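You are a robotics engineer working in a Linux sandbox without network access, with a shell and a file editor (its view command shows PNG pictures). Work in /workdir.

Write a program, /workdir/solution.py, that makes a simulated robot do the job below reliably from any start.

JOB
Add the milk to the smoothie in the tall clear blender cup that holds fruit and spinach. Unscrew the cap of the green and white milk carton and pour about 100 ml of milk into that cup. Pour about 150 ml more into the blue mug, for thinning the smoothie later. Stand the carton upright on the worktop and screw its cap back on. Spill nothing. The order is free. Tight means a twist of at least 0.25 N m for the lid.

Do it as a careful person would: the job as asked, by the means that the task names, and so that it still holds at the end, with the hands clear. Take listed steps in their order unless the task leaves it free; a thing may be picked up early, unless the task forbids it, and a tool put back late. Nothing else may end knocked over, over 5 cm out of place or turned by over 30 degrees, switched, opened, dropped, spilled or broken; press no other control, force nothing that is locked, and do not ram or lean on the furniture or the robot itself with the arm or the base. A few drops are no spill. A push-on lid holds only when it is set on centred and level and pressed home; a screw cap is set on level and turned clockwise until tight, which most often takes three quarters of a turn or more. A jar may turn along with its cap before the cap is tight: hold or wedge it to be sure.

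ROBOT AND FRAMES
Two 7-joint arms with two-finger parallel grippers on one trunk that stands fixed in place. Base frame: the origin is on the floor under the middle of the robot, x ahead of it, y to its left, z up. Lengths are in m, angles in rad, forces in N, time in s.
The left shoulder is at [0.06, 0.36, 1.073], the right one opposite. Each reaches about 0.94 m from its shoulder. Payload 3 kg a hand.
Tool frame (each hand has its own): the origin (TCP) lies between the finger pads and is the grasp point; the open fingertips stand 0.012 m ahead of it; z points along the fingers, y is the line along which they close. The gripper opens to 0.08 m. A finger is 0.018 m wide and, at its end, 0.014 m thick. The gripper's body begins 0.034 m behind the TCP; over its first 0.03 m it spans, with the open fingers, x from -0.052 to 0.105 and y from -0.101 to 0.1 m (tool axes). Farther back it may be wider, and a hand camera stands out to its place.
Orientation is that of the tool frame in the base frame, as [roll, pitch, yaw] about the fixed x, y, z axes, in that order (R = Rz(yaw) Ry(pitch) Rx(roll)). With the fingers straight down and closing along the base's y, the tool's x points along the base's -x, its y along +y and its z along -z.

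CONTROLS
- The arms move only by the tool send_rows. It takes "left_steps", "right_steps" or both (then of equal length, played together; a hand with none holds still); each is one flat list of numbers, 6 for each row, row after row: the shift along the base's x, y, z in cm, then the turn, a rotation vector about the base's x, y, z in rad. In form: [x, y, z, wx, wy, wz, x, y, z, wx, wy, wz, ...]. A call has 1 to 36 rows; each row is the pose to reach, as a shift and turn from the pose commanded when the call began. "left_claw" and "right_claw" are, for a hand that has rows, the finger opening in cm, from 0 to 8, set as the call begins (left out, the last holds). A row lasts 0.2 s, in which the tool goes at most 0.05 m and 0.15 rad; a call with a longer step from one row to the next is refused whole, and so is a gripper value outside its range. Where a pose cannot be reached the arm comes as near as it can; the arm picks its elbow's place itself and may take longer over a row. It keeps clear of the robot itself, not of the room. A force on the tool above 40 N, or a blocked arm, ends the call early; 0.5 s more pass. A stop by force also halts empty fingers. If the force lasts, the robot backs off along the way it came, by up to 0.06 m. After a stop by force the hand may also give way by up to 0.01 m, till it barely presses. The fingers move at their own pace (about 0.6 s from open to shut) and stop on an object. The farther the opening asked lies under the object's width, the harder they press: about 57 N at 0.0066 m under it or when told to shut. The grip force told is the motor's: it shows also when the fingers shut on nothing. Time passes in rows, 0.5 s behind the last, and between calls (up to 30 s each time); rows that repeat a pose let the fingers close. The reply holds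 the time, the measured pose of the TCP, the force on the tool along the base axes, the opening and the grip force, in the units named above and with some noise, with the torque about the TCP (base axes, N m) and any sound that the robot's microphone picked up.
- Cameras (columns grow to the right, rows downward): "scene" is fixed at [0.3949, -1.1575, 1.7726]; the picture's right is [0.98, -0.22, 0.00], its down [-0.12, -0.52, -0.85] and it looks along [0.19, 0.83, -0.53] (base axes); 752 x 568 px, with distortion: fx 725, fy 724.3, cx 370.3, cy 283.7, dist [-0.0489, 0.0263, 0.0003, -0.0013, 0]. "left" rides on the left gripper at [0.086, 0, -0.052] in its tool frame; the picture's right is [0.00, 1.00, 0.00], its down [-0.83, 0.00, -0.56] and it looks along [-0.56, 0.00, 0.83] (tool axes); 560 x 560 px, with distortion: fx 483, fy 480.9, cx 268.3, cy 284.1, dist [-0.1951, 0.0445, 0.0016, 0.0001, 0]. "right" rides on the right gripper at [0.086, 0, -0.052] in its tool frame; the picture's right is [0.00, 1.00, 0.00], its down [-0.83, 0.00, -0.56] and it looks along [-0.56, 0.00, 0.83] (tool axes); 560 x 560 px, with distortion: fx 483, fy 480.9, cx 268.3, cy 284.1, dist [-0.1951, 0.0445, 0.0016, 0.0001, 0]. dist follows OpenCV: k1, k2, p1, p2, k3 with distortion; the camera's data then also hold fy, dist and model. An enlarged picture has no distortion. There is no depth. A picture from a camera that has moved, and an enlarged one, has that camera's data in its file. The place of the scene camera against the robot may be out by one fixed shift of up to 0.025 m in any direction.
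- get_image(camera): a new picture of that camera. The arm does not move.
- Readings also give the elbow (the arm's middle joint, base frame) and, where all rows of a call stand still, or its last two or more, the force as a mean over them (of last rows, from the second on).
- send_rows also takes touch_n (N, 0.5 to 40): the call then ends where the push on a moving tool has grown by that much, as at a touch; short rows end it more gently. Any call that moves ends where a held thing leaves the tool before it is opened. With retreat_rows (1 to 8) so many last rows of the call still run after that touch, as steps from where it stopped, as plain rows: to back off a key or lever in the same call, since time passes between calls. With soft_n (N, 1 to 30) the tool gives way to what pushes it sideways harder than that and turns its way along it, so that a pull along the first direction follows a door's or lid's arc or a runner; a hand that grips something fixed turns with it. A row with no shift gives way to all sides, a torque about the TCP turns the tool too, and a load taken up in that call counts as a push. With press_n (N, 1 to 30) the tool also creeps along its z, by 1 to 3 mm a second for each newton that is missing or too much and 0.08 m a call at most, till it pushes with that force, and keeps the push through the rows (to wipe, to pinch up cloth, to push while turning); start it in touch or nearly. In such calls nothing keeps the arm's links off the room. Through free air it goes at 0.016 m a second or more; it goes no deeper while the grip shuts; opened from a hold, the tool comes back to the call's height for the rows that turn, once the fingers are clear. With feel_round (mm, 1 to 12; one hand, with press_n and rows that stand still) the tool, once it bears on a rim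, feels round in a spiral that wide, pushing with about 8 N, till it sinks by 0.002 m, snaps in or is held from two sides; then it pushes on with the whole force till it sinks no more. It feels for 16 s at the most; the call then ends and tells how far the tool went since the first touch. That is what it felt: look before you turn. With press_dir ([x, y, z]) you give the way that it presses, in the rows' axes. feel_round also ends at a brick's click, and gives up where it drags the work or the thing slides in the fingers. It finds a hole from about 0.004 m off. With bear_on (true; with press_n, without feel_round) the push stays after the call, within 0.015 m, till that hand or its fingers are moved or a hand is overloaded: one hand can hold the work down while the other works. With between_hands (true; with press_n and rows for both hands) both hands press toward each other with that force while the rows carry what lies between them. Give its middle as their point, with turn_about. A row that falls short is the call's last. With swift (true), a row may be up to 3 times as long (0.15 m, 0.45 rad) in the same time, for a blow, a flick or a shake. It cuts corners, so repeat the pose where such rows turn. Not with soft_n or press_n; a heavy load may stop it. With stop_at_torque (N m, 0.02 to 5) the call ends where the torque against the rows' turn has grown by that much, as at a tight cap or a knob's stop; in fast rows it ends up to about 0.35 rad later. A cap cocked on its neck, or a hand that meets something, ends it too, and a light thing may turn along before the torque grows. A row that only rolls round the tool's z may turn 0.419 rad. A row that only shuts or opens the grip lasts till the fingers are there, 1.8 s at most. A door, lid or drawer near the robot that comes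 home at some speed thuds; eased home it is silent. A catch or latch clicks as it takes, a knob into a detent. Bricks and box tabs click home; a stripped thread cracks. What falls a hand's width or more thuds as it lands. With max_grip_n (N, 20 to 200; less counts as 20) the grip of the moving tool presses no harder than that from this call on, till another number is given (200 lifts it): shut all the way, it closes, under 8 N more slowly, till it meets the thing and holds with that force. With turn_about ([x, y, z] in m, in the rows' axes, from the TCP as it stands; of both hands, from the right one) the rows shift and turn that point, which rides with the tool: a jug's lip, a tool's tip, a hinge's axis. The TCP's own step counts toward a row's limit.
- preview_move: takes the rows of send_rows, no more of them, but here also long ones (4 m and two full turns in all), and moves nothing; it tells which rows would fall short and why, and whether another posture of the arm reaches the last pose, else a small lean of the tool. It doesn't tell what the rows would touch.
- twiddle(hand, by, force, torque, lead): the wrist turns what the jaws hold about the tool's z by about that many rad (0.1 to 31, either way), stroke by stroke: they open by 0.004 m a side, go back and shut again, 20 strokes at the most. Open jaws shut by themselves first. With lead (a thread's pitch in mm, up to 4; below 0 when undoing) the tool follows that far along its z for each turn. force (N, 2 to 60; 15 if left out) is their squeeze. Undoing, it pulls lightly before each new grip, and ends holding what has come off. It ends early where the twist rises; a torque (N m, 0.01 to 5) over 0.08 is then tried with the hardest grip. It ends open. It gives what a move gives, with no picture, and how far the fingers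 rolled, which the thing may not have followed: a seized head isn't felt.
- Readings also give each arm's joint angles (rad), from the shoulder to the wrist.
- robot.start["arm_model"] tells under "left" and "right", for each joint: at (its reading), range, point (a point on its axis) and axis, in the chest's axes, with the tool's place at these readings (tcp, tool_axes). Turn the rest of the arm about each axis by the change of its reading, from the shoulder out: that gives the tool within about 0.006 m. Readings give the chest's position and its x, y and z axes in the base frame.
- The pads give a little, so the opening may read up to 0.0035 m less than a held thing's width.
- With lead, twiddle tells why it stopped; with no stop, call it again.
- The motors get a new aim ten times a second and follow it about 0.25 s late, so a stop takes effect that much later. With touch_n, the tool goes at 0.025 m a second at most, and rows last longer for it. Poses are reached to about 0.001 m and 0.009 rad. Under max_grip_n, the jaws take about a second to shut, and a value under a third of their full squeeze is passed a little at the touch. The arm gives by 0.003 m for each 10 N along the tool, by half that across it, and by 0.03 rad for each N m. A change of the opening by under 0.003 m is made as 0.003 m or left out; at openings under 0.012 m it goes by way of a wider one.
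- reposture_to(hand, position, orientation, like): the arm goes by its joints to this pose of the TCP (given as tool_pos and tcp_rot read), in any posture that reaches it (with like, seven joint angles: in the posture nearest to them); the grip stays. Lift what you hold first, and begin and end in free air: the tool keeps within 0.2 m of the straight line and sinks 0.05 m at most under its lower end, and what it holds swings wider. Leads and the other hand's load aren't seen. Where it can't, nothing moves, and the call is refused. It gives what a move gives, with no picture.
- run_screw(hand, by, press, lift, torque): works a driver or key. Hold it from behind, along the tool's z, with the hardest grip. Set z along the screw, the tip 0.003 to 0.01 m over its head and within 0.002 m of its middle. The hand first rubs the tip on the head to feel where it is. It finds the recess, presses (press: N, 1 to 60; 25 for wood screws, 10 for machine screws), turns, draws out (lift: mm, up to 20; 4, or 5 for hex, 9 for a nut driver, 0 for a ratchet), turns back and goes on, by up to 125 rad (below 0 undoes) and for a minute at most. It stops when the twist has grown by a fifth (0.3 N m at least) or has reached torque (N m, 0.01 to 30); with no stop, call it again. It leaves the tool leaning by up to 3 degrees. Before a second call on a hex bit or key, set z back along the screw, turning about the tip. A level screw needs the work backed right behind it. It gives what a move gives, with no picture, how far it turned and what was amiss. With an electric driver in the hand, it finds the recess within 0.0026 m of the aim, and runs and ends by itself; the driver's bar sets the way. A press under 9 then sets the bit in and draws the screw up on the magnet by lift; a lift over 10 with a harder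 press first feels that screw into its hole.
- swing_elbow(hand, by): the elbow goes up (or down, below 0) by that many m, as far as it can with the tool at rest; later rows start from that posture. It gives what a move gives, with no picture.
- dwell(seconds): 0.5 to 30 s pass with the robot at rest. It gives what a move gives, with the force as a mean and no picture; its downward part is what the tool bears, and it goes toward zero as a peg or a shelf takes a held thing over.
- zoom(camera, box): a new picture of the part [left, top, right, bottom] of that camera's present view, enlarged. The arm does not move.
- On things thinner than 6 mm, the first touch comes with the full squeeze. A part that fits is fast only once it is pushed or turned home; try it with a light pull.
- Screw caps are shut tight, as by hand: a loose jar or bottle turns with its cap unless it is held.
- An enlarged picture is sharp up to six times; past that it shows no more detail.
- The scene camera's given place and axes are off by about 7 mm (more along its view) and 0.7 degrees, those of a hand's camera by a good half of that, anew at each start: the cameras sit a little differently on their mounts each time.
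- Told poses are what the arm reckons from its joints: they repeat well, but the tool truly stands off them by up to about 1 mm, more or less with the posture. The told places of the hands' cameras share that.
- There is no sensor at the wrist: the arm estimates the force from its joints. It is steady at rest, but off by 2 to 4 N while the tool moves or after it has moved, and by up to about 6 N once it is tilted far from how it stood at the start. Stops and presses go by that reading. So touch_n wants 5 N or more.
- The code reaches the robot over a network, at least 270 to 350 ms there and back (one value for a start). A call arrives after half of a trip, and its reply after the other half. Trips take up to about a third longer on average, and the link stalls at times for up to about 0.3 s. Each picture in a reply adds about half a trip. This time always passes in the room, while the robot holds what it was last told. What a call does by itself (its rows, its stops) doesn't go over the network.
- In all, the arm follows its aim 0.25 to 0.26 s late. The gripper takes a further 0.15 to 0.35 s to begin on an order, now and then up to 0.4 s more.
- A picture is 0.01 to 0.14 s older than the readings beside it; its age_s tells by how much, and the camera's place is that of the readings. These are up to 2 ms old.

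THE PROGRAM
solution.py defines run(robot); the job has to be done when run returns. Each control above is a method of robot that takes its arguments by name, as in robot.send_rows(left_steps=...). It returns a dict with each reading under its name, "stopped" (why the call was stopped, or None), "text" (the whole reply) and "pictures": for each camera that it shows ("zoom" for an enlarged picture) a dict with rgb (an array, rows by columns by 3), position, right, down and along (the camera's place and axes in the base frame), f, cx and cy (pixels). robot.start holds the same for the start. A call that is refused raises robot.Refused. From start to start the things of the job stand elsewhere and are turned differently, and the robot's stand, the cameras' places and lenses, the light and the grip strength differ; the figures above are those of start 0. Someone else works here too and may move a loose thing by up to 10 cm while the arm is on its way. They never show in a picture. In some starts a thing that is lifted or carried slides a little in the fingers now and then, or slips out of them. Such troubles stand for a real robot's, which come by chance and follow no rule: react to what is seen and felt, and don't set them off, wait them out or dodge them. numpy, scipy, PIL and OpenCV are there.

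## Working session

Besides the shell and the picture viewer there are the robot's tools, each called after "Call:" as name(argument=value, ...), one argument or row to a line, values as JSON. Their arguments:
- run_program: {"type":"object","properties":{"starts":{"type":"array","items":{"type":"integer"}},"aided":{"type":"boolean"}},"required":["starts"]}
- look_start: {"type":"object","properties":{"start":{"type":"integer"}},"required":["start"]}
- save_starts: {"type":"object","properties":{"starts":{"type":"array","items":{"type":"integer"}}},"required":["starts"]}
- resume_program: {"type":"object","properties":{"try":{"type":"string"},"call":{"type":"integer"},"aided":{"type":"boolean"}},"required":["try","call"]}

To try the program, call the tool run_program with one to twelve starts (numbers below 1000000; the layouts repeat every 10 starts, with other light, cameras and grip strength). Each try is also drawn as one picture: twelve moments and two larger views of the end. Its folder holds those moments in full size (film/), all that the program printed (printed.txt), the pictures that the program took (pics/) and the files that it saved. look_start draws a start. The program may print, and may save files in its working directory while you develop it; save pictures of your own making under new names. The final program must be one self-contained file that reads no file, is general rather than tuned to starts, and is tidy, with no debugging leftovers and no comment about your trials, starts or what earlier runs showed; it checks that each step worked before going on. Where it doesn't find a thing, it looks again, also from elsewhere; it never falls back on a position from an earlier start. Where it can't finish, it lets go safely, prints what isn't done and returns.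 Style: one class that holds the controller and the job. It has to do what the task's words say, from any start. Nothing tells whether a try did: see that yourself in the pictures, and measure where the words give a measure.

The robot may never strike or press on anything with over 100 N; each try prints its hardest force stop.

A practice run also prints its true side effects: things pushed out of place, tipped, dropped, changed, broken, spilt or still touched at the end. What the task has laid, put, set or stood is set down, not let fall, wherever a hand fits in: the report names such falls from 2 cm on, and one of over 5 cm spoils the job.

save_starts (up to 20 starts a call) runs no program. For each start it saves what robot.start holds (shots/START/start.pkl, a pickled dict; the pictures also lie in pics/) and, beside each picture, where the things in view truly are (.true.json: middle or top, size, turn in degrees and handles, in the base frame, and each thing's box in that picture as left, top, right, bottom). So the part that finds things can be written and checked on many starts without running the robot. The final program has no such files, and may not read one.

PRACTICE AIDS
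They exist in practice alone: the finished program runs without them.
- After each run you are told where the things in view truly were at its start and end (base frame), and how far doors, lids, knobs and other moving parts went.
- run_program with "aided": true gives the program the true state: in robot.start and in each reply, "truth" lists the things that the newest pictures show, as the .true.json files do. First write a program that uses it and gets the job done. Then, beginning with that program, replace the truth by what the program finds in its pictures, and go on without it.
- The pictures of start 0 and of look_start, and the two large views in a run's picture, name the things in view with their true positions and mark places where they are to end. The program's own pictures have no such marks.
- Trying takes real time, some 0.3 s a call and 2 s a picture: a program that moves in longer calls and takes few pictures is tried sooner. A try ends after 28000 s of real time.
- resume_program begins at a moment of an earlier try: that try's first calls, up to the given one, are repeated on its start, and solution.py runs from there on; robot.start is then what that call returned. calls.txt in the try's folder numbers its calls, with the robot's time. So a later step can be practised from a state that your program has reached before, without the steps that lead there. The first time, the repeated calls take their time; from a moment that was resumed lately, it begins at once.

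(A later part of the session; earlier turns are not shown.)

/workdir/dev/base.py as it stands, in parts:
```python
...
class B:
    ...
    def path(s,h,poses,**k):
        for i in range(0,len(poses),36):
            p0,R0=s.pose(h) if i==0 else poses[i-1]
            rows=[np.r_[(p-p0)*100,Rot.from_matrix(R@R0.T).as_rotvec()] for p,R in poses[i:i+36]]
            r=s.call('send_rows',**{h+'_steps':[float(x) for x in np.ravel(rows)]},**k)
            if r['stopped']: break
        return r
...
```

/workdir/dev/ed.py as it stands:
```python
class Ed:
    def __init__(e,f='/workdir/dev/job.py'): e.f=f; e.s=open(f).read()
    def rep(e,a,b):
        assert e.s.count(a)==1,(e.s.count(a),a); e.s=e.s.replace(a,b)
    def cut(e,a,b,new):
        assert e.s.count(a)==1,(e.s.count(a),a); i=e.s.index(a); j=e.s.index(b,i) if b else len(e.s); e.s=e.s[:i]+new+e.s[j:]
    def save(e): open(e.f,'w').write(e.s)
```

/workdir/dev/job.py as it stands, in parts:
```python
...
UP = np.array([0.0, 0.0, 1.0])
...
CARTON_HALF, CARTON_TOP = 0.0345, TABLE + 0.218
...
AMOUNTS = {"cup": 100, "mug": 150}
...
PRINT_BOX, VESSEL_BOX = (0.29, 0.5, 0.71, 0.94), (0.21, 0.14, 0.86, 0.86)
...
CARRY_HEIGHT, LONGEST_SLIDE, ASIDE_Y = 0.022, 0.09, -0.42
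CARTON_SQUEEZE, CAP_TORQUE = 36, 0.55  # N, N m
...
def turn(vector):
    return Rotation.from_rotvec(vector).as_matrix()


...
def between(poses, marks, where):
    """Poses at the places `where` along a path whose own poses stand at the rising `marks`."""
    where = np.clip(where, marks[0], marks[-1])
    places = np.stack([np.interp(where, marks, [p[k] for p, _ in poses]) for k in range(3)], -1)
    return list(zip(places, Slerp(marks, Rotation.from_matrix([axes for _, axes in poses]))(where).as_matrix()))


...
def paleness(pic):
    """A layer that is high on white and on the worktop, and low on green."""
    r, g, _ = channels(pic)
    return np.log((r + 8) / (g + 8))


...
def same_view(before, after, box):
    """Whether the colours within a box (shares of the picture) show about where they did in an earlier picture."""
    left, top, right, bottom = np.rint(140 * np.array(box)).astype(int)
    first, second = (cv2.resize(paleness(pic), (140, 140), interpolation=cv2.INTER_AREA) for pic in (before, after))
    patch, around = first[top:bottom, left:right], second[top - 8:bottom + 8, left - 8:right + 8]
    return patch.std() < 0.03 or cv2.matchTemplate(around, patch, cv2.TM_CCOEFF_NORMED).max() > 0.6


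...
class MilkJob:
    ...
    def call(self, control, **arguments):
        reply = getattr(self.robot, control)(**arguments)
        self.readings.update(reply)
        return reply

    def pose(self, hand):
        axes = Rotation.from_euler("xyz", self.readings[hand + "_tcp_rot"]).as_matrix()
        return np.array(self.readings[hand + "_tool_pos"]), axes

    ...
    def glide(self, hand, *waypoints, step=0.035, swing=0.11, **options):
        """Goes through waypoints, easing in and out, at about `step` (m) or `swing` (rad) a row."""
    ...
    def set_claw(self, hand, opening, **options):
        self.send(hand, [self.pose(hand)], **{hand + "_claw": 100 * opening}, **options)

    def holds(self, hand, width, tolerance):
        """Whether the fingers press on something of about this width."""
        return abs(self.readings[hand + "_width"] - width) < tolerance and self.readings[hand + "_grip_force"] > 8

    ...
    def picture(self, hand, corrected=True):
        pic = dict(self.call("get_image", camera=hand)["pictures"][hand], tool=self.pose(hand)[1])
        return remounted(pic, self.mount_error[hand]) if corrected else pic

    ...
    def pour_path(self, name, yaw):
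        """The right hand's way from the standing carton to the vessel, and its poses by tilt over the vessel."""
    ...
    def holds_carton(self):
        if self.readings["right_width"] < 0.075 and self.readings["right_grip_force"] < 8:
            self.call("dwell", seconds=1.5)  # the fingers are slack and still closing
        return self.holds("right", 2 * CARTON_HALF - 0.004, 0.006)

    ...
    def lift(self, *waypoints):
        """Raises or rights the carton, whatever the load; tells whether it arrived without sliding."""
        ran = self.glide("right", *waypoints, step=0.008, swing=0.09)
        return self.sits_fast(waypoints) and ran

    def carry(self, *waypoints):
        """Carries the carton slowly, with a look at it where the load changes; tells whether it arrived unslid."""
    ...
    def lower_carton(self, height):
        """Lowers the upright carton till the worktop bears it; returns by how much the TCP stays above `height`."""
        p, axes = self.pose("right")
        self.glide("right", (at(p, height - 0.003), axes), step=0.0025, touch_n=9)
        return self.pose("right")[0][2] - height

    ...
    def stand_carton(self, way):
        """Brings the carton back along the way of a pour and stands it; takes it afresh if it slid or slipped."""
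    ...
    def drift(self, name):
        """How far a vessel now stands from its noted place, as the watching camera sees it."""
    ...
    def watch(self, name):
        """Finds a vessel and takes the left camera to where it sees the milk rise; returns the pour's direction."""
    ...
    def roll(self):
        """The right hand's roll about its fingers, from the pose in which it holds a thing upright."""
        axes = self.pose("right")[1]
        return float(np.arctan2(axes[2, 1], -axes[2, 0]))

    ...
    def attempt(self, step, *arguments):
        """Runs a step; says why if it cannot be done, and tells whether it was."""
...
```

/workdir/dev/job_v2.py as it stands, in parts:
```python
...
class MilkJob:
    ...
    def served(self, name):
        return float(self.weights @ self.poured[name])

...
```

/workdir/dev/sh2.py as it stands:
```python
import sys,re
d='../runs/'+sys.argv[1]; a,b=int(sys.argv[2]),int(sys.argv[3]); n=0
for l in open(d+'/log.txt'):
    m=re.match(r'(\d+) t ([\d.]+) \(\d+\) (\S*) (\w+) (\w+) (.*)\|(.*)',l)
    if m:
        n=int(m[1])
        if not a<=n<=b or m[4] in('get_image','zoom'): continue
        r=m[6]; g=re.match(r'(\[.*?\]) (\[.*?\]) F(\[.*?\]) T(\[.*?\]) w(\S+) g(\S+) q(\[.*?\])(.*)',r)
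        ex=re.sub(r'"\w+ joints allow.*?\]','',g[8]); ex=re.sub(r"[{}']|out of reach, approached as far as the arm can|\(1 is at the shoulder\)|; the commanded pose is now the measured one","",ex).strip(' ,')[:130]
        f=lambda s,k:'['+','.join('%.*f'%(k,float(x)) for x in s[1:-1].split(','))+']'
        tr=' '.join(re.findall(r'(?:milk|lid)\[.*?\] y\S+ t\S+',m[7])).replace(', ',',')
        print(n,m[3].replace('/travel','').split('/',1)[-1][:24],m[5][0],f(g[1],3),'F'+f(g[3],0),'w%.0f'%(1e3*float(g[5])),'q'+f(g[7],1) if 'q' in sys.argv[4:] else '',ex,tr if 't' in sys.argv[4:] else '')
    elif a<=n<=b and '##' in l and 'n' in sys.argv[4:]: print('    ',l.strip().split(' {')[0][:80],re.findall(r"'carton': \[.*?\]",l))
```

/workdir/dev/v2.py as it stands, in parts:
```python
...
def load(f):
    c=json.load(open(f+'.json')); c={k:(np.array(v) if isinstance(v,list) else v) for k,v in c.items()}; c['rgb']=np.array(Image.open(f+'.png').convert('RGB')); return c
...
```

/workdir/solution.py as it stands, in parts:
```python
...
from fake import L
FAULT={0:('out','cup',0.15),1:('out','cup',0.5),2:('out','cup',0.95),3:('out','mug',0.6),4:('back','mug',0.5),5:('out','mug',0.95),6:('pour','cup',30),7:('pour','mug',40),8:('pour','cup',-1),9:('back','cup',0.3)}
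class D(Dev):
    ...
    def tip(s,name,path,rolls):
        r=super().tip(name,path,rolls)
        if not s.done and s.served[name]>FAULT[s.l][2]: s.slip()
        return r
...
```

```bash
cd /workdir/dev; cat slides.py; for r in 010 011 013 014 022; do python3 slides.py $r; done 2>&1 | cut -c1-200 | head -50; python3 - <<'E'
import pickle,glob,numpy as np,cv2,job
from job import *
fs=sorted(glob.glob('../runs/022_start110/0[3-7]*_right.pkl')); print([f.split('/')[-1] for f in fs])
P=[pickle.load(open(f,'rb')) for f in fs]
def sc(before,after,box=PRINT_BOX):
    left, top, right, bottom = np.rint(140 * np.array(box)).astype(int)
    first, second = (cv2.resize(paleness(pic), (140, 140), interpolation=cv2.INTER_AREA) for pic in (before, after))
    patch, around = first[top:bottom, left:right], second[top - 8:bottom + 8, left - 8:right + 8]
    return patch.std(), cv2.matchTemplate(around, patch, cv2.TM_CCOEFF_NORMED).max()
for p in P: print(sc(P[0],p))
cv2.imwrite('/tmp/a.png',np.hstack([cv2.resize(p['rgb'],(280,280)) for p in P[:6]])[...,::-1])
E
```

```text
import re,sys,numpy as np,glob,warnings
warnings.filterwarnings('ignore')
from scipy.spatial.transform import Rotation as Rot
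def parse(d):
    out=[]
    for l in open(d+'/log.txt'):
        m=re.match(r'(\d+) t ([\d.]+) \(\d+\) (\S*) (\w+) (\w+) (\[.*?\]) (\[.*?\]) F(\[.*?\]) T(\[.*?\]) w(\S+) g(\S+)',l)
        if not m: continue
        T={a:(np.array(eval(b)),float(c),float(e)) for a,b,c,e in re.findall(r'(milk|lid|mug|tall)(\[.*?\]) y(\S+) t(\S+)',l.split('|')[-1])}
        out.append(dict(n=int(m[1]),t=float(m[2]),where=m[3],ctl=m[4],h=m[5],p=np.array(eval(m[6])),R=Rot.from_euler('xyz',eval(m[7])).as_matrix(),w=float(m[10]),g=float(m[11]),T=T,l=l))
    return out
if __name__=='__main__':
  for d in sorted(glob.glob('../runs/%s*'%sys.argv[1])):
    s=''; prev={}; last={}
    for c in parse(d):
        if c['where'].startswith('weigh') or '/weigh' in c['where']: prev={}; last={}; continue
        for k in('mug','tall'):
            if k in c['T']:
                if k in last and np.linalg.norm(last[k]-c['T'][k][0])>0.003: s+='\n   %d t%.0f %s MOVED %s %s'%(c['n'],c['t'],c['where'].split('/')[0],k,np.round(1e3*(c['T'][k][0]-last[k])))
                last[k]=c['T'][k][0]
        k='milk' if c['w']>0.05 else 'lid'
        if c['g']>10 and c['w']>0.015 and k in c['T']:
            rel=(c['T'][k][0]-c['p'])@c['R']*1e3; up=np.degrees(np.arccos(np.clip(abs(c['R'][2]).max() if 0 else 1,-1,1)))
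            if c['h'] in prev and np.linalg.norm(rel-prev[c['h']])>2.5: s+='\n   %d t%.0f %s %s %s slid %s tilt %s w%s'%(c['n'],c['t'],c['where'].split('/')[0],c['h'],k,np.round(rel-prev[c['h']]),c['T'][k][2],c['w'])
            prev[c['h']]=rel
        else: prev.pop(c['h'],None)
        if 'milk' in c['T']:
            if 'milk' in last and not any(h in prev for h in prev if h=='right') and c['g']<10 and np.linalg.norm(last['milk']-c['T']['milk'][0])>0.008: s+='\n   %d t%.0f %s carton moved %s'%(c['n'],c['t'],c['where'].split('/')[0],np.round(1e3*(c['T']['milk'][0]-last['milk'])))
            last['milk']=c['T']['milk'][0]
        pass
    if s: print(d[-8:],s.replace('array',''))
_start60 
   34 t62 take_carton right milk slid [ 1. -1. 24.] tilt 0.0 w0.066
_start67 
   57 t148 serve left lid slid [ 0. -1.  2.] tilt 0.0 w0.0258
_start69 
   106 t414 free_right_hand right milk slid [-3. -1.  3.] tilt 90.0 w0.0552
_start71 
   42 t108 go left lid slid [-4. -1. -0.] tilt 0.0 w0.0263
   97 t184 watch left lid slid [ 2. -2.  0.] tilt 2.0 w0.0263
   137 t237 hover left lid slid [-2.  1. -0.] tilt 0.0 w0.0263
_start74 
   94 t194 serve right milk slid [71.  0. -3.] tilt 1.0 w0.066
   96 t197 serve right milk slid [-2. -1. -2.] tilt 23.0 w0.0663
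   98 t201 stand_carton right milk slid [2. 1. 2.] tilt 1.0 w0.066
_start81 
   204 t583 go left lid slid [-4. -0.  2.] tilt 180.0 w0.0264
   222 t688 go left lid slid [8. 1. 0.] tilt 180.0 w0.0261
   240 t792 go left lid slid [-3.  0.  1.] tilt 179.0 w0.0261
_start82 
   71 t162 carry_by_top right milk slid [-1. -0.  3.] tilt 0.0 w0.0661
   80 t191 serve left lid slid [2. 0. 1.] tilt 62.0 w0.0256
_start87 
   73 t164 carry_by_top right lid slid [-29.   3. -84.] tilt 7.0 w0.0213
_start88 
   20 t31 carry_by_top carton moved [  0.   0. -22.]
_start92 
   18 t33 take_carton right milk slid [ 1. -0. 18.] tilt 0.0 w0.0657
_start94 
   18 t28 take_carton right milk slid [ 1.  0. 17.] tilt 0.0 w0.066
   56 t99 take_carton MOVED mug [ 42. -57.   0.]
start110 
   20 t51 take_carton right milk slid [-0. -0.  4.] tilt 0.0 w0.0662
   58 t145 carry carton moved [ -2.   0. -24.]
_start58 
   62 t158 tip right milk slid [17. -8. -1.] tilt 57.0 w0.0754
   67 t165 stand_carton carton moved [-12. -84.   1.]
   69 t176 stand_carton carton moved [-106. -129.  -37.]
_start71 
   57 t135 carry carton moved [ -7.   2. -22.]
   68 t157 stand_carton carton moved [  5. -14.  -1.]
_start72 
   57 t142 carry right milk slid [ 43. -13.  -1.] tilt 33.0 w0.073
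   60 t146 stand_carton carton moved [ -5.   0. -23.]
   61 t148 stand_carton MOVED tall [ 98.  35. -24.]
   61 t148 stand_carton carton moved [ 83. -30. -81.]
_start73 
   55 t136 carry carton moved [ -6.   2. -18.]
   66 t160 stand_carton carton moved [  5. -15.  -2.]
_start74 
   20 t31 take_carton right milk slid [ 0. -1.  4.] tilt 0.0 w0.0663
['039_close_from_side_grip_carton_right.pkl', '056_lift_sits_fast_right.pkl', '060_carry_sits_fast_right.pkl', '062_carry_sits_fast_right.pkl', '064_carry_sits_fast_right.pkl', '067_lift_sits_fast_right.pkl', '069_carry_sits_fast_right.pkl', '071_carry_sits_fast_right.pkl', '073_carry_sits_fast_right.pkl']
(np.float32(0.25488192), np.float32(1.0))
(np.float32(0.25488192), np.float32(0.9981154))
(np.float32(0.25488192), np.float32(0.62856334))
(np.float32(0.25488192), np.float32(0.63677746))
(np.float32(0.25488192), np.float32(0.6107352))
(np.float32(0.25488192), np.float32(0.62031156))
(np.float32(0.25488192), np.float32(0.63313276))
(np.float32(0.25488192), np.float32(0.62890285))
(np.float32(0.25488192), np.float32(0.6303898))
```

View /tmp/a.png

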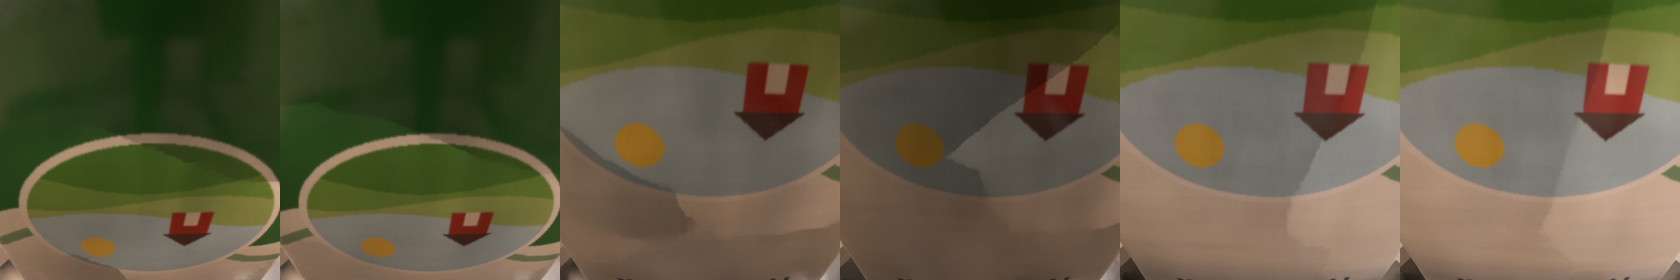

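```bash
cd /workdir/dev; cat > t71.py <<'E'
import pickle,glob,numpy as np,cv2,job,os
from job import *
pairs=[]
for d in sorted(glob.glob('../runs/0*_start*')):
    ref=None
    for f in sorted(glob.glob(d+'/*_right.pkl')):
        b=os.path.basename(f)
        if not('grip_carton' in b or 'sits_fast' in b or b.endswith('_carry_right.pkl')): continue
        p=pickle.load(open(f,'rb'))
        if 'milk carton' not in p['truth']: continue
        c=np.array(p['truth']['milk carton']['centre']); rel=(c-p['position'])@p['tool']
        small=dict(rgb=p['rgb'])
        if 'grip_carton' in b: ref=(small,rel,p['tool'][2,2]<-0.5); continue
        if ref: pairs.append((d[8:]+'/'+b[:3],ref[2],1e3*(rel-ref[1]),ref[0],small))
pickle.dump(pairs,open('/tmp/pairs.pk','wb')); print(len(pairs))
E
python3 t71.py; cat > t72.py <<'E'
import pickle,numpy as np,cv2
from job import *
pairs=pickle.load(open('/tmp/pairs.pk','rb'))
def sc(before,after,box=PRINT_BOX,hp=0,m=8):
    left, top, right, bottom = np.rint(140 * np.array(box)).astype(int)
    L=[cv2.resize(paleness(pic), (140, 140), interpolation=cv2.INTER_AREA) for pic in (before, after)]
    if hp: L=[cv2.GaussianBlur(x,(0,0),1)-cv2.GaussianBlur(x,(0,0),hp) for x in L]
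    patch, around = L[0][top:bottom, left:right], L[1][top - m:bottom + m, left - m:right + m]
    r=cv2.matchTemplate(around, patch, cv2.TM_CCOEFF_NORMED); i=np.unravel_index(r.argmax(),r.shape)
    return patch.std(), r.max(), i[0]-m
for top in(True,False):
    print('top' if top else 'side'); R=[]
    for n,t,d,a,b in pairs:
        if t==top: R.append((np.linalg.norm(d),n,sc(a,b),sc(a,b,hp=8)))
    G=[r for r in R if r[0]<2.6]; print(len(G),'unslid: plain',np.round(sorted(r[2][1] for r in G)[:6],2),'hp',np.round(sorted(r[3][1] for r in G)[:6],2),'std',min(r[2][0] for r in G),min(r[3][0] for r in G),'shift',max(abs(r[3][2]) for r in G))
    for r in sorted(R):
        if r[0]>=2.6: print('  %.0f %s plain %.2f (%d) hp %.2f (%d)'%(r[0],r[1],r[2][1],r[2][2],r[3][1],r[3][2]))
E
python3 t72.py
```

```text
274
top
117 unslid: plain [0.77 0.8  0.81 0.83 0.85 0.88] hp [0.84 0.84 0.85 0.85 0.86 0.86] std 0.2243131 0.10947678 shift 4
  3 014_start98/151 plain 0.96 (-3) hp 0.94 (-3)
  3 013_start82/072 plain 0.93 (-5) hp 0.82 (-5)
  3 022_start74/021 plain 0.93 (-5) hp 0.89 (-5)
  3 022_start110/021 plain 0.94 (-4) hp 0.90 (-4)
  10 022_start74/023 plain 0.67 (-8) hp 0.31 (-8)
  17 014_start94/019 plain 0.29 (-8) hp 0.06 (-8)
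  18 014_start92/019 plain 0.36 (-8) hp 0.18 (1)
  22 013_start88/022 plain 0.40 (-5) hp 0.16 (-4)
  26 021_start114/022 plain 0.12 (-8) hp 0.08 (2)
side
128 unslid: plain [0.98 0.98 0.98 0.98 0.98 0.98] hp [0.98 0.98 0.98 0.98 0.98 0.98] std 0.24364261 0.14262311 shift 2
  5 021_start114/119 plain 0.80 (-6) hp 0.61 (-8)
  6 021_start114/117 plain 0.79 (-6) hp 0.61 (-8)
  19 022_start73/057 plain 0.29 (8) hp 0.26 (-3)
  20 022_start73/059 plain 0.30 (8) hp 0.26 (-3)
  21 022_start73/061 plain 0.37 (8) hp 0.26 (-4)
  21 022_start85/053 plain 0.32 (8) hp 0.21 (-3)
  22 022_start110/067 plain 0.62 (-3) hp 0.21 (2)
  22 022_start110/071 plain 0.63 (-3) hp 0.24 (1)
  22 022_start110/064 plain 0.61 (-3) hp 0.22 (4)
  22 022_start110/069 plain 0.63 (-3) hp 0.24 (2)
  23 022_start110/062 plain 0.64 (-3) hp 0.21 (2)
  23 022_start110/073 plain 0.63 (-3) hp 0.25 (2)
  23 022_start110/060 plain 0.63 (-3) hp 0.24 (1)
  24 022_start71/063 plain 0.57 (-7) hp 0.15 (-8)
  24 022_start71/059 plain 0.57 (-8) hp 0.15 (-8)
  24 022_start71/061 plain 0.55 (-8) hp 0.15 (-8)
  36 022_start74/065 plain 0.02 (-8) hp 0.35 (3)
  45 022_start72/059 plain 0.35 (-2) hp 0.20 (8)
  50 022_start79/063 plain -0.13 (7) hp 0.21 (8)
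  51 022_start85/075 plain -0.03 (-8) hp 0.25 (3)
```

```bash
cd /workdir/dev; cat > t73.py <<'E'
import pickle,glob,numpy as np,cv2,os
from job import *
def sc(a,b,hp,box=VESSEL_BOX,m=8,sh=(0,0)):
    left, top, right, bottom = np.rint(140 * np.array(box)).astype(int)
    L=[a,np.roll(b,sh,(0,1))]
    if hp: L=[cv2.GaussianBlur(x,(0,0),1)-cv2.GaussianBlur(x,(0,0),hp) for x in L]
    patch, around = L[0][top:bottom, left:right], L[1][top - m:bottom + m, left - m:right + m]
    return cv2.matchTemplate(around, patch, cv2.TM_CCOEFF_NORMED).max()
R=[]
for d in sorted(glob.glob('../runs/01[134]_start*')+glob.glob('../runs/02*_start*')):
    prev=None
    for f in sorted(glob.glob(d+'/*meter*_zoom.pkl')):
        n=int(os.path.basename(f)[:3]); p=pickle.load(open(f,'rb')); x=cv2.resize(paleness(p),(140,140),interpolation=cv2.INTER_AREA)
        if prev is not None and n-prev[0]<=4: R.append([abs(p['along'][2])>0.6]+[sc(prev[1],x,hp,sh=sh) for hp in(0,8) for sh in((0,0),(0,22),(22,0))]+[(cv2.GaussianBlur(x,(0,0),1)-cv2.GaussianBlur(x,(0,0),8))[20:120,30:120].std()])
        prev=n,x
R=np.array(R)
for m in(0,1):
    S=R[R[:,0]==m]; print('mug' if m else 'cup',len(S)); print(np.round(np.percentile(S[:,1:],[0,2,50,98,100],axis=0),2))
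E
python3 t73.py
```

```text
cup 205
[[0.84 0.42 0.38 0.66 0.05 0.04 0.03]
 [0.87 0.48 0.43 0.7  0.06 0.06 0.03]
 [0.95 0.6  0.6  0.85 0.13 0.17 0.04]
 [1.   0.69 0.7  1.   0.22 0.26 0.05]
 [1.   0.7  0.71 1.   0.25 0.26 0.05]]
mug 216
[[0.59 0.15 0.19 0.56 0.01 0.01 0.05]
 [0.8  0.19 0.21 0.66 0.03 0.05 0.05]
 [0.98 0.38 0.54 0.97 0.09 0.16 0.07]
 [1.   0.54 0.67 1.   0.27 0.47 0.09]
 [1.   0.55 0.69 1.   0.28 0.5  0.09]]
```

```bash
cd /workdir/dev; cat > e5.py <<'E'
from ed import Ed
e=Ed()
e.cut('''def same_view(before''','''def cap_misfit''','''def same_view(before, after, box):
    """Whether the pattern within a box (shares of the picture) shows about where it did in an earlier picture."""
    left, top, right, bottom = np.rint(140 * np.array(box)).astype(int)
    small = (cv2.resize(paleness(pic), (140, 140), interpolation=cv2.INTER_AREA) for pic in (before, after))
    first, second = (cv2.GaussianBlur(layer, (0, 0), 1) - cv2.GaussianBlur(layer, (0, 0), 8) for layer in small)
    patch, around = first[top:bottom, left:right], second[top - 8:bottom + 8, left - 8:right + 8]
    return patch.std() < 0.015 or cv2.matchTemplate(around, patch, cv2.TM_CCOEFF_NORMED).max() > 0.48


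''')
e.rep('''def nearest_of(poses''','''def wedge_angle(width):
    """The angle at which the carton is wedged between fingers that it holds so far apart."""
    angles = np.linspace(0, 0.45, 10)
    return float(np.interp(width - PINCHED_WIDTH, 0.014 * angles + 0.04 * angles ** 2, angles))


def nearest_of(poses''')
e.rep('''CARTON_SQUEEZE, CAP_TORQUE = 36, 0.55  # N, N m
''','''CARTON_SQUEEZE, PINCHED_WIDTH, CAP_TORQUE = 36, 0.0671, 0.55  # N, m, N m
''')
e.rep('''self.grip_pose = self.grip_view = self.load''','''self.grip_pose = self.grip_view = self.grip_width = self.load''')
e.cut('''    def holds_carton(self):''','''    def lift(self''','''    def holds_carton(self):
        """Whether the carton is between the right hand's fingers, straight or wedged."""
        if self.readings["right_width"] < 0.079 and self.readings["right_grip_force"] < 8:
            self.call("dwell", seconds=1.5)  # the fingers are slack and still closing
        return self.holds("right", 2 * CARTON_HALF, 0.0105)

    def grip_carton(self):
        """Shuts the right hand without crushing the carton and notes how it sits; tells whether it is held square."""
        self.set_claw("right", 0, max_grip_n=CARTON_SQUEEZE)
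        self.grip_view, self.grip_width, self.slid = self.picture("right"), self.readings["right_width"], 0.0
        return self.holds_carton() and wedge_angle(self.grip_width) < 0.12

    def grips_as_before(self):
        return self.holds_carton() and self.readings["right_width"] < self.grip_width + 0.0012

    def sits_fast(self, passed):
        """Whether the carton sits in the hand as before; if not, notes how far it can have slid at the poses passed."""
        held, view = self.grips_as_before(), self.picture("right")
        if held and same_view(self.grip_view, view, PRINT_BOX):
            return True
        self.grip_view, self.grip_width = view, self.readings["right_width"]
        self.slid = max(self.slid, CARRY_HEIGHT, *map(room_to_slide, passed))
        return False

''')
e.rep('''        if self.holds_carton():
            early = self.lower_carton(self.grip_pose[0][2])
''','''        if self.holds_carton():
            if self.slid:
                righted = upright @ turn(UP * wedge_angle(self.readings["right_width"]))
                self.glide("right", (self.pose("right")[0], righted), swing=0.06)
            early = self.lower_carton(self.grip_pose[0][2])
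''')
e.rep('''        return pause if ran and self.holds_carton() else None''','''        return pause if ran and self.grips_as_before() else None''')
e.cut('''            way, *path = self.pour_path(name, self.watch(name))''','''            if self.served[name] > AMOUNTS[name] - 12''','''            way, tilts, poses = self.pour_path(name, self.watch(name))
            if self.lift(way[0]) and self.carry(*way, poses[0]) and self.drift(name) < 0.015:
                self.attempt(self.meter, name, (tilts, poses))
                self.lift(*between(poses, tilts, self.roll() - np.array([0.05, 0.1, 0.15])))
            self.stand_carton(way + poses)
''')
e.rep('''        if self.holds("right", 0.06, 0.02):''','''        if self.holds_carton():''')
e.save()
E
python3 e5.py; awk 'length>120' job.py; python3 - <<'E'
from job import *
for w,t in((0.0681,4),(0.069,6),(0.0711,11),(0.0714,10),(0.0722,14),(0.0733,15),(0.0748,16),(0.0751,17),(0.0754,18)): print(w,t,round(np.degrees(wedge_angle(w)),1))
E
sed -n '/def stand_carton/,/the cap$/p' job.py
```

```text
0.0681 4 3.4
0.069 6 6.0
0.0711 11 10.6
0.0714 10 11.3
0.0722 14 12.7
0.0733 15 14.6
0.0748 16 17.0
0.0751 17 17.5
0.0754 18 17.9
    def stand_carton(self, way):
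        """Brings the carton back along the way of a pour and stands it; takes it afresh if it slid or slipped."""
        start, upright = over_spot = shifted(self.grip_pose, CARRY_HEIGHT * UP)
        for _ in range(5):
            here = self.pose("right")
            if not self.holds_carton() or pose_gap(here, (at(start, here[0][2]), upright)) < 0.006:
                break
            back = [shifted(pose, self.slid * UP) for pose in way[nearest_of(way, here)::-1] + [over_spot]]
            if (not self.slid or self.lift(back[0])) and self.carry(*back):
                break
        if self.holds_carton():
            if self.slid:
                righted = upright @ turn(UP * wedge_angle(self.readings["right_width"]))
                self.glide("right", (self.pose("right")[0], righted), swing=0.06)
            early = self.lower_carton(self.grip_pose[0][2])
            if self.look_at_neck() < 0.003 and early < 0.002 and not self.slid:
                return
            self.release_carton()
            if self.hold_from_side():
                return
        else:
            self.release_carton()
            self.withdraw()
        self.take_carton()

    # ----------------------------------------------------------------------------------------- the cap
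```

```bash
cd /workdir/dev; sed -e "s/if not s.done and s.served\[name\]>FAULT\[s.l\]\[2\]: s.slip()/if not s.done and s.served[name]>FAULT[s.l][2]:\n            s.slip(); return r if s.grips_as_before() else None/" -e "s/9:('back','cup',0.3)/9:('back','cup',0.3)/" -e "s/8:('pour','cup',-1)/8:('out','mug',0.75)/" stub_022.py > stub_023.py; cp stub_023.py ../solution.py; grep -n "slip(); return r" ../solution.py
```

```text
27:            s.slip(); return r if s.grips_as_before() else None
```

Call:
run_program(
  starts=[110,71,72,73,74,85,76,77,58,79],
  aided=true,
)

```text
start 110: the program ran to its end; ended at 312 s after 122 calls; force stops 0; side effects: none; picture: runs/023_start110/film.png
truly, at the start (base frame, m): milk carton middle [0.634, -0.488, 1.016], turned -69.0 degrees; tall blender cup middle [0.856, -0.001, 0.969], turned -75.0 degrees; mug middle [0.602, 0.237, 0.947], turned 173.0 degrees; worktop top [0.86, -0.14, 0.9], turned -90.0 degrees; lid middle [0.634, -0.488, 1.131], turned -69.0 degrees; spinach leaf middle [0.859, -0.005, 1.008], turned 46.0 degrees; spinach leaf middle [0.855, 0.016, 0.995], turned 1.0 degrees; spinach leaf middle [0.874, -0.016, 1.005], turned -7.0 degrees; spinach leaf middle [0.879, -0.003, 1.005], turned 87.0 degrees; spinach leaf middle [0.884, 0.007, 0.995], turned 117.0 degrees
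truly, at the end (base frame, m): milk carton middle [0.566, -0.001, 1.016], turned -1.0 degrees; tall blender cup middle [0.856, -0.001, 0.969], turned -75.0 degrees; mug middle [0.602, 0.237, 0.947], turned 173.0 degrees; worktop top [0.86, -0.14, 0.9], turned -90.0 degrees; lid middle [0.566, -0.001, 1.131], turned 88.0 degrees
truly, parts that move: pulse key slides from 0 (shut) to 4 (open) mm: -0 at the start, -0 to -0 on the way, -0 at the end; honey lid turns from 0 (shut) to 165 (open) degrees: 123.2 at the start, 123.2 to 123.2 on the way, 123.2 at the end; speed dial turns from 0 (shut) to 110 (open) degrees: 0 at the start, 0 to 0 on the way, 0 at the end; drive coupling turns from 0 (shut) to 360 (open) degrees: -0 at the start, -0 to -0 on the way, -0 at the end; safety collar slides from 0 (shut) to 2 (open) mm: -0 at the start, -0 to -0 on the way, -0 at the end; kitchen scale tare button slides from 0 (shut) to 2 (open) mm: -0 at the start, -0 to -0 on the way, -0 at the end
('out', 'cup', 0.15)
slip at roll 3 [0.578, -0.001, 1.04] 3 -> [0.577, -0.001, 1.017] 2 w 0.0669
stood [0.566, 0.0, 1.016] 0 t 175.6
stood [0.566, -0.001, 1.017] 0 t 228.9
Done: about 100 ml of 100 ml of milk went into the cup.
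Done: about 150 ml of 150 ml of milk went into the mug.
The carton is closed.
ended t 312.2 wall 1014

start 71: the program ran to its end; ended at 285 s after 111 calls; force stops 0; side effects: none; picture: runs/023_start71/film.png
truly, at the start (base frame, m): milk carton middle [0.691, -0.01, 1.016], turned -154.0 degrees; tall blender cup middle [0.856, 0.049, 0.969], turned -75.0 degrees; mug middle [0.67, 0.264, 0.947], turned 65.0 degrees; worktop top [0.86, -0.09, 0.9], turned -90.0 degrees; lid middle [0.691, -0.01, 1.131], turned -154.0 degrees
truly, at the end (base frame, m): milk carton middle [0.574, -0.003, 1.016], turned 180.0 degrees; tall blender cup middle [0.856, 0.049, 0.969], turned -75.0 degrees; mug middle [0.67, 0.264, 0.947], turned 65.0 degrees; worktop top [0.86, -0.09, 0.9], turned -90.0 degrees; lid middle [0.574, -0.003, 1.131], turned -91.0 degrees
truly, parts that move: pulse key slides from 0 (shut) to 4 (open) mm: -0 at the start, -0 to -0 on the way, -0 at the end; speed dial turns from 0 (shut) to 110 (open) degrees: 0 at the start, 0 to 0 on the way, 0 at the end; safety collar slides from 0 (shut) to 2 (open) mm: -0 at the start, -0 to -0 on the way, -0 at the end; honey lid turns from 0 (shut) to 165 (open) degrees: 123.2 at the start, 123.2 to 123.2 on the way, 123.2 at the end; kitchen scale tare button slides from 0 (shut) to 2 (open) mm: -0 at the start, -0 to -0 on the way, -0 at the end
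('out', 'cup', 0.5)
slip at roll 22 [0.654, 0.021, 1.056] 23 -> [0.645, 0.022, 1.019] 16 w 0.0688
stood [0.573, -0.002, 1.017] 0 t 170.0
stood [0.574, -0.003, 1.017] 0 t 210.0
Done: about 100 ml of 100 ml of milk went into the cup.
Done: about 150 ml of 150 ml of milk went into the mug.
The carton is closed.
ended t 285.0 wall 846

start 72: the program ran to its end; ended at 305 s after 112 calls; force stops 0; side effects: none; picture: runs/023_start72/film.png
truly, at the start (base frame, m): milk carton middle [0.634, -0.011, 1.016], turned 57.0 degrees; tall blender cup middle [0.806, 0.099, 0.969], turned -75.0 degrees; mug middle [0.575, 0.43, 0.947], turned 18.0 degrees; worktop top [0.81, -0.04, 0.9], turned -90.0 degrees; lid middle [0.634, -0.011, 1.131], turned 57.0 degrees
truly, at the end (base frame, m): milk carton middle [0.574, -0.004, 1.016], turned -1.0 degrees; tall blender cup middle [0.806, 0.099, 0.969], turned -75.0 degrees; mug middle [0.575, 0.43, 0.947], turned 18.0 degrees; worktop top [0.81, -0.04, 0.9], turned -90.0 degrees; lid middle [0.574, -0.004, 1.131], turned 89.0 degrees
truly, parts that move: pulse key slides from 0 (shut) to 4 (open) mm: -0 at the start, -0 to -0 on the way, -0 at the end; speed dial turns from 0 (shut) to 110 (open) degrees: 0 at the start, 0 to 0 on the way, 0 at the end
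('out', 'cup', 0.95)
slip at roll 47 [0.699, 0.096, 1.076] 48 -> [0.673, 0.1, 1.036] 35 w 0.072
stood [0.573, -0.004, 1.017] 0 t 189.2
stood [0.574, -0.003, 1.017] 0 t 228.8
Done: about 100 ml of 100 ml of milk went into the cup.
Done: about 150 ml of 150 ml of milk went into the mug.
The carton is closed.
ended t 305.3 wall 941

start 73: the program ran to its end; ended at 282 s after 108 calls; force stops 0; side effects: none; picture: runs/023_start73/film.png
truly, at the start (base frame, m): milk carton middle [0.679, -0.092, 1.016], turned 26.0 degrees; tall blender cup middle [0.806, -0.001, 0.969], turned -75.0 degrees; mug middle [0.59, 0.08, 0.947], turned 75.0 degrees; worktop top [0.81, -0.14, 0.9], turned -90.0 degrees; lid middle [0.679, -0.092, 1.131], turned 26.0 degrees
truly, at the end (base frame, m): milk carton middle [0.541, -0.078, 1.016], turned 0.0 degrees; tall blender cup middle [0.806, -0.001, 0.969], turned -75.0 degrees; mug middle [0.59, 0.08, 0.947], turned 75.0 degrees; worktop top [0.81, -0.14, 0.9], turned -90.0 degrees; lid middle [0.541, -0.078, 1.131], turned 88.0 degrees
('out', 'mug', 0.6)
slip at roll 29 [0.503, 0.002, 1.035] 29 -> [0.497, 0.004, 1.018] 21 w 0.0697
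stood [0.542, -0.08, 1.016] 0 t 170.0
stood [0.542, -0.08, 1.017] 0 t 205.8
Done: about 100 ml of 100 ml of milk went into the cup.
Done: about 150 ml of 150 ml of milk went into the mug.
The carton is closed.
ended t 282.3 wall 835

start 74: the program ran to its end; ended at 293 s after 120 calls; force stops 0; side effects: none; picture: runs/023_start74/film.png
truly, at the start (base frame, m): milk carton middle [0.64, -0.408, 1.016], turned -39.0 degrees; tall blender cup middle [0.906, 0.048, 0.969], turned -75.0 degrees; mug middle [0.685, -0.02, 0.947], turned 5.0 degrees; worktop top [0.91, -0.09, 0.9], turned -90.0 degrees; lid middle [0.64, -0.408, 1.131], turned -39.0 degrees
truly, at the end (base frame, m): milk carton middle [0.594, -0.082, 1.016], turned 0.0 degrees; tall blender cup middle [0.906, 0.048, 0.969], turned -75.0 degrees; mug middle [0.685, -0.02, 0.947], turned 5.0 degrees; worktop top [0.91, -0.09, 0.9], turned -90.0 degrees; lid middle [0.594, -0.082, 1.131], turned 89.0 degrees
truly, parts that move: honey lid turns from 0 (shut) to 165 (open) degrees: 123.2 at the start, 123.2 to 123.2 on the way, 123.2 at the end; pulse key slides from 0 (shut) to 4 (open) mm: -0 at the start, -0 to -0 on the way, -0 at the end; speed dial turns from 0 (shut) to 110 (open) degrees: 0 at the start, 0 to 0 on the way, 0 at the end; safety collar slides from 0 (shut) to 2 (open) mm: -0 at the start, -0 to -0 on the way, -0 at the end
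('back', 'mug', 0.5)
stood [0.59, -0.082, 1.016] 0 t 165.3
slip at roll 25 [0.573, -0.054, 1.033] 25 -> [0.568, -0.053, 1.017] 22 w 0.0684
stood [0.594, -0.082, 1.017] 0 t 217.0
Done: about 100 ml of 100 ml of milk went into the cup.
Done: about 150 ml of 150 ml of milk went into the mug.
The carton is closed.
ended t 292.6 wall 905

start 85: the program ran to its end; ended at 345 s after 118 calls; force stops 0; side effects: none; picture: runs/023_start85/film.png
truly, at the start (base frame, m): milk carton middle [0.56, -0.295, 1.016], turned -170.0 degrees; tall blender cup middle [0.856, 0.049, 0.969], turned -75.0 degrees; mug middle [0.566, 0.334, 0.947], turned 157.0 degrees; worktop top [0.86, -0.09, 0.9], turned -90.0 degrees; lid middle [0.56, -0.295, 1.131], turned -170.0 degrees; spinach leaf middle [0.844, 0.054, 1.0], turned -81.0 degrees; spinach leaf middle [0.856, 0.074, 1.0], turned 31.0 degrees; spinach leaf middle [0.859, 0.045, 1.008], turned 46.0 degrees; spinach leaf middle [0.855, 0.066, 0.995], turned 1.0 degrees; spinach leaf middle [0.843, 0.047, 0.987], turned 86.0 degrees; spinach leaf middle [0.859, 0.03, 1.006], turned -41.0 degrees; spinach leaf middle [0.871, 0.053, 0.994], turned -117.0 degrees; spinach leaf middle [0.874, 0.034, 1.005], turned -7.0 degrees; spinach leaf middle [0.879, 0.047, 1.005], turned 87.0 degrees; spinach leaf middle [0.884, 0.057, 0.995], turned 117.0 degrees
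truly, at the end (base frame, m): milk carton middle [0.575, -0.01, 1.016], turned 180.0 degrees; tall blender cup middle [0.856, 0.049, 0.969], turned -75.0 degrees; mug middle [0.566, 0.334, 0.947], turned 157.0 degrees; worktop top [0.86, -0.09, 0.9], turned -90.0 degrees; lid middle [0.575, -0.01, 1.131], turned -91.0 degrees
('out', 'mug', 0.95)
slip at roll 47 [0.469, 0.324, 1.037] 47 -> [0.447, 0.326, 1.001] 34 w 0.0722
stood [0.574, -0.007, 1.016] 0 t 195.0
stood [0.575, -0.009, 1.016] 0 t 259.1
Done: about 100 ml of 100 ml of milk went into the cup.
Done: about 150 ml of 150 ml of milk went into the mug.
The carton is closed.
ended t 344.8 wall 1073

start 76: the program ran to its end; ended at 349 s after 134 calls; force stops 0; side effects: none; picture: runs/023_start76/film.png
truly, at the start (base frame, m): milk carton middle [0.522, -0.236, 1.016], turned -101.0 degrees; tall blender cup middle [0.856, 0.099, 0.969], turned -75.0 degrees; mug middle [0.611, 0.283, 0.947], turned 27.0 degrees; worktop top [0.86, -0.04, 0.9], turned -90.0 degrees; lid middle [0.522, -0.236, 1.131], turned -101.0 degrees
truly, at the end (base frame, m): milk carton middle [0.564, -0.001, 1.016], turned 1.0 degrees; tall blender cup middle [0.856, 0.099, 0.969], turned -74.0 degrees; mug middle [0.611, 0.283, 0.947], turned 27.0 degrees; worktop top [0.86, -0.04, 0.9], turned -90.0 degrees; lid middle [0.564, -0.001, 1.131], turned 89.0 degrees
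truly, parts that move: honey lid turns from 0 (shut) to 165 (open) degrees: 123.2 at the start, 123.2 to 123.2 on the way, 123.2 at the end; pulse key slides from 0 (shut) to 4 (open) mm: -0 at the start, -0 to -0 on the way, -0 at the end; speed dial turns from 0 (shut) to 110 (open) degrees: 0 at the start, 0 to 0 on the way, 0 at the end; safety collar slides from 0 (shut) to 2 (open) mm: -0 at the start, -0 to -0 on the way, -0 at the end; kitchen scale tare button slides from 0 (shut) to 2 (open) mm: -0 at the start, -0 to -0 on the way, -0 at the end; drive coupling turns from 0 (shut) to 360 (open) degrees: -0 at the start, -0 to -0 on the way, -0 at the end
('pour', 'cup', 30)
slip at roll 78 [0.73, 0.118, 1.067] 79 -> [0.721, 0.118, 1.059] 63 w 0.0745
stood [0.564, -0.001, 1.017] 0 t 212.3
stood [0.564, -0.001, 1.017] 0 t 272.6
Done: about 101 ml of 100 ml of milk went into the cup.
Done: about 150 ml of 150 ml of milk went into the mug.
The carton is closed.
ended t 348.6 wall 2028

start 77: the program ran to its end; ended at 376 s after 152 calls; force stops 0; side effects: none; picture: runs/023_start77/film.png
truly, at the start (base frame, m): milk carton middle [0.73, -0.347, 1.016], turned 21.0 degrees; tall blender cup middle [0.906, -0.001, 0.969], turned -75.0 degrees; mug middle [0.63, 0.272, 0.947], turned -59.0 degrees; worktop top [0.91, -0.14, 0.9], turned -90.0 degrees; lid middle [0.73, -0.347, 1.131], turned 21.0 degrees
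truly, at the end (base frame, m): milk carton middle [0.61, -0.001, 1.016], turned 0.0 degrees; tall blender cup middle [0.906, -0.001, 0.969], turned -75.0 degrees; mug middle [0.63, 0.272, 0.947], turned -59.0 degrees; worktop top [0.91, -0.14, 0.9], turned -90.0 degrees; lid middle [0.61, -0.001, 1.131], turned 88.0 degrees
('pour', 'mug', 40)
slip at roll 84 [0.494, 0.305, 1.032] 84 -> [0.488, 0.305, 1.029] 73 w 0.0714
stood [0.61, -0.001, 1.017] 0 t 231.6
stood [0.61, 0.0, 1.017] 0 t 301.2
Done: about 100 ml of 100 ml of milk went into the cup.
Done: about 148 ml of 150 ml of milk went into the mug.
The carton is closed.
ended t 376.1 wall 1681

start 58: the program ran to its end; ended at 244 s after 105 calls; force stops 0; side effects: milk carton tipped; spilled 38 ml or g; something was spilt; picture: runs/023_start58/film.png
truly, at the start (base frame, m): milk carton middle [0.739, -0.186, 1.016], turned 37.0 degrees; tall blender cup middle [0.856, 0.048, 0.969], turned -75.0 degrees; mug middle [0.54, 0.308, 0.947], turned -58.0 degrees; worktop top [0.86, -0.09, 0.9], turned -90.0 degrees; lid middle [0.739, -0.186, 1.131], turned 37.0 degrees; spinach leaf middle [0.809, -0.37, 0.931], turned -75.0 degrees; spinach leaf middle [0.819, -0.35, 0.927], turned -127.0 degrees; spinach leaf middle [0.809, -0.364, 0.918], turned -97.0 degrees; spinach bowl middle [0.835, -0.37, 0.934], turned -90.0 degrees
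truly, at the end (base frame, m): tall blender cup middle [0.856, 0.048, 0.969], turned -75.0 degrees; mug middle [0.54, 0.308, 0.947], turned -58.0 degrees; worktop top [0.86, -0.09, 0.9], turned -90.0 degrees
truly, parts that move: speed dial turns from 0 (shut) to 110 (open) degrees: 0 at the start, 0 to 0 on the way, 0 at the end; pulse key slides from 0 (shut) to 4 (open) mm: -0 at the start, -0 to -0 on the way, -0 at the end; safety collar slides from 0 (shut) to 2 (open) mm: -0 at the start, -0 to -0 on the way, -0 at the end; honey lid turns from 0 (shut) to 165 (open) degrees: 123.2 at the start, 123.2 to 123.2 on the way, 123.2 at the end; top drawer slides from 0 (shut) to 615 (open) mm: 0 at the start, 0 to 0 on the way, 0 at the end; kitchen scale tare button slides from 0 (shut) to 2 (open) mm: -0 at the start, -0 to -0 on the way, -0 at the end
('out', 'mug', 0.75)
slip at roll 35 [0.465, 0.233, 1.032] 35 -> [0.19, 0.19, 0.072] 70 w 0.0002
Stopped: not found: the carton.
Stopped: not found: the carton.
Done: about 100 ml of 100 ml of milk went into the cup.
Not done: about 0 ml of 150 ml of milk went into the mug.
Not done: the carton's cap is not screwed on.
ended t 243.3 wall 1142

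start 79: the program ran to its end; ended at 269 s after 99 calls; force stops 0; side effects: none; picture: runs/023_start79/film.png
truly, at the start (base frame, m): milk carton middle [0.635, -0.213, 1.016], turned 84.0 degrees; tall blender cup middle [0.856, 0.049, 0.969], turned -75.0 degrees; mug middle [0.627, 0.307, 0.947], turned 65.0 degrees; worktop top [0.86, -0.09, 0.9], turned -90.0 degrees; lid middle [0.635, -0.213, 1.131], turned 84.0 degrees
truly, at the end (base frame, m): milk carton middle [0.57, -0.001, 1.016], turned 179.0 degrees; tall blender cup middle [0.856, 0.049, 0.969], turned -75.0 degrees; mug middle [0.627, 0.307, 0.947], turned 65.0 degrees; worktop top [0.86, -0.09, 0.9], turned -90.0 degrees; lid middle [0.57, -0.001, 1.131], turned -92.0 degrees
truly, parts that move: pulse key slides from 0 (shut) to 4 (open) mm: -0 at the start, -0 to -0 on the way, -0 at the end
('back', 'cup', 0.3)
slip at roll 35 [0.7, 0.032, 1.065] 35 -> [0.688, 0.033, 1.019] 17 w 0.0754
stood [0.571, -0.001, 1.016] 0 t 191.9
Done: about 100 ml of 100 ml of milk went into the cup.
Done: about 150 ml of 150 ml of milk went into the mug.
The carton is closed.
ended t 268.5 wall 804
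```

```bash
cd /workdir/dev; python3 slides.py 023 | grep -v "carton moved" | cut -c1-120; grep -E "tall\[" ../runs/023_start76/log.txt | sed -E 's/^([0-9]+) t ([0-9.]+) \([0-9]+\) (\S+) .*(tall\[[^]]*\] y\S+ t\S+).*/\1 \3 \4/' | awk '{k=$3$4$5$6$7; if(k!=p) print; p=k}'; python3 sh2.py 023_start74 52 60 t | cut -c1-200;  grep -h "carry send_rows.*changed by as much" ../runs/023_start*/log.txt | wc -l
```

```text
start110 
   20 t42 take_carton right milk slid [1. 0. 6.] tilt 0.0 w0.0662
_start58 
_start71 
_start72 
   57 t143 carry right milk slid [ 45. -14.  -1.] tilt 33.0 w0.0733
   58 t145 carry right milk slid [2. 2. 1.] tilt 35.0 w0.072
   62 t159 stand_carton right milk slid [ 6.  7. -1.] tilt 6.0 w0.0682
_start73 
_start74 
   20 t39 take_carton right milk slid [2. 1. 9.] tilt 0.0 w0.0663
   54 t136 serve right milk slid [44.  0. -3.] tilt 0.0 w0.0666
   82 t184 stand_carton right milk slid [ 5. -0. -0.] tilt 25.0 w0.0669
_start76 
   68 t160 tip right milk slid [11. -5.  0.] tilt 62.0 w0.0748
   74 t179 stand_carton right milk slid [9. 5. 0.] tilt 3.0 w0.0679
_start77 
   85 t199 stand_carton right milk slid [ 3. -0. -0.] tilt 6.0 w0.069
_start79 
   61 t148 carry right milk slid [ 44. -16.  -1.] tilt 17.0 w0.0754
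   64 t154 stand_carton right milk slid [ 3.  2. -0.] tilt 22.0 w0.0728
   66 t162 stand_carton right milk slid [ 8.  9. -1.] tilt 4.0 w0.068
_start85 
   55 t150 carry right milk slid [ 40. -12.  -1.] tilt 34.0 w0.0726
   60 t170 stand_carton right milk slid [ 8.  9. -0.] tilt 4.0 w0.0673
   81 t219 serve right milk slid [ 3. -1.  1.] tilt 48.0 w0.0669
1 search/go_to_lookout/travel tall[0.856, 0.099, 0.969] y-75.0 t0
72 stand_carton/stand_carton/lift tall[0.856, 0.099, 0.969] y-74.0 t0
54 serve/lift r [0.590,-0.086,1.131] F[1,1,-10] w67   milk[0.59,-0.083,1.078] y1.0 t0 lid[0.669,0.095,1.217] y-84.0 t2
56 stand_carton/stand_carto r [0.590,-0.085,1.131] F[2,1,-9] w67   milk[0.59,-0.083,1.078] y1.0 t1 lid[0.669,0.095,1.217] y-84.0 t2
57 stand_carton/lower_carto r [0.590,-0.085,1.076] F[0,1,-8] w67   milk[0.589,-0.083,1.024] y1.0 t1 lid[0.669,0.095,1.217] y-84.0 t2
58 stand_carton/lower_carto r [0.591,-0.085,1.069] F[1,0,-3] w67  stopped: "stopped in row 9 (right hand): the force on the tool changed by as much as was asked; the commanded pose now lies on the mil
59 move_watcher l [0.596,-0.080,1.195] F[-2,0,2] w26   milk[0.59,-0.082,1.017] y1.0 t1 lid[0.595,-0.08,1.187] y0.0 t1
2
```

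```bash
cd /workdir; cp dev/job.py dev/job_v6.py; cp dev/job.py solution.py; python3 -m pyflakes solution.py 2>&1 | head
```

```text
python3.13: No module named pyflakes
```

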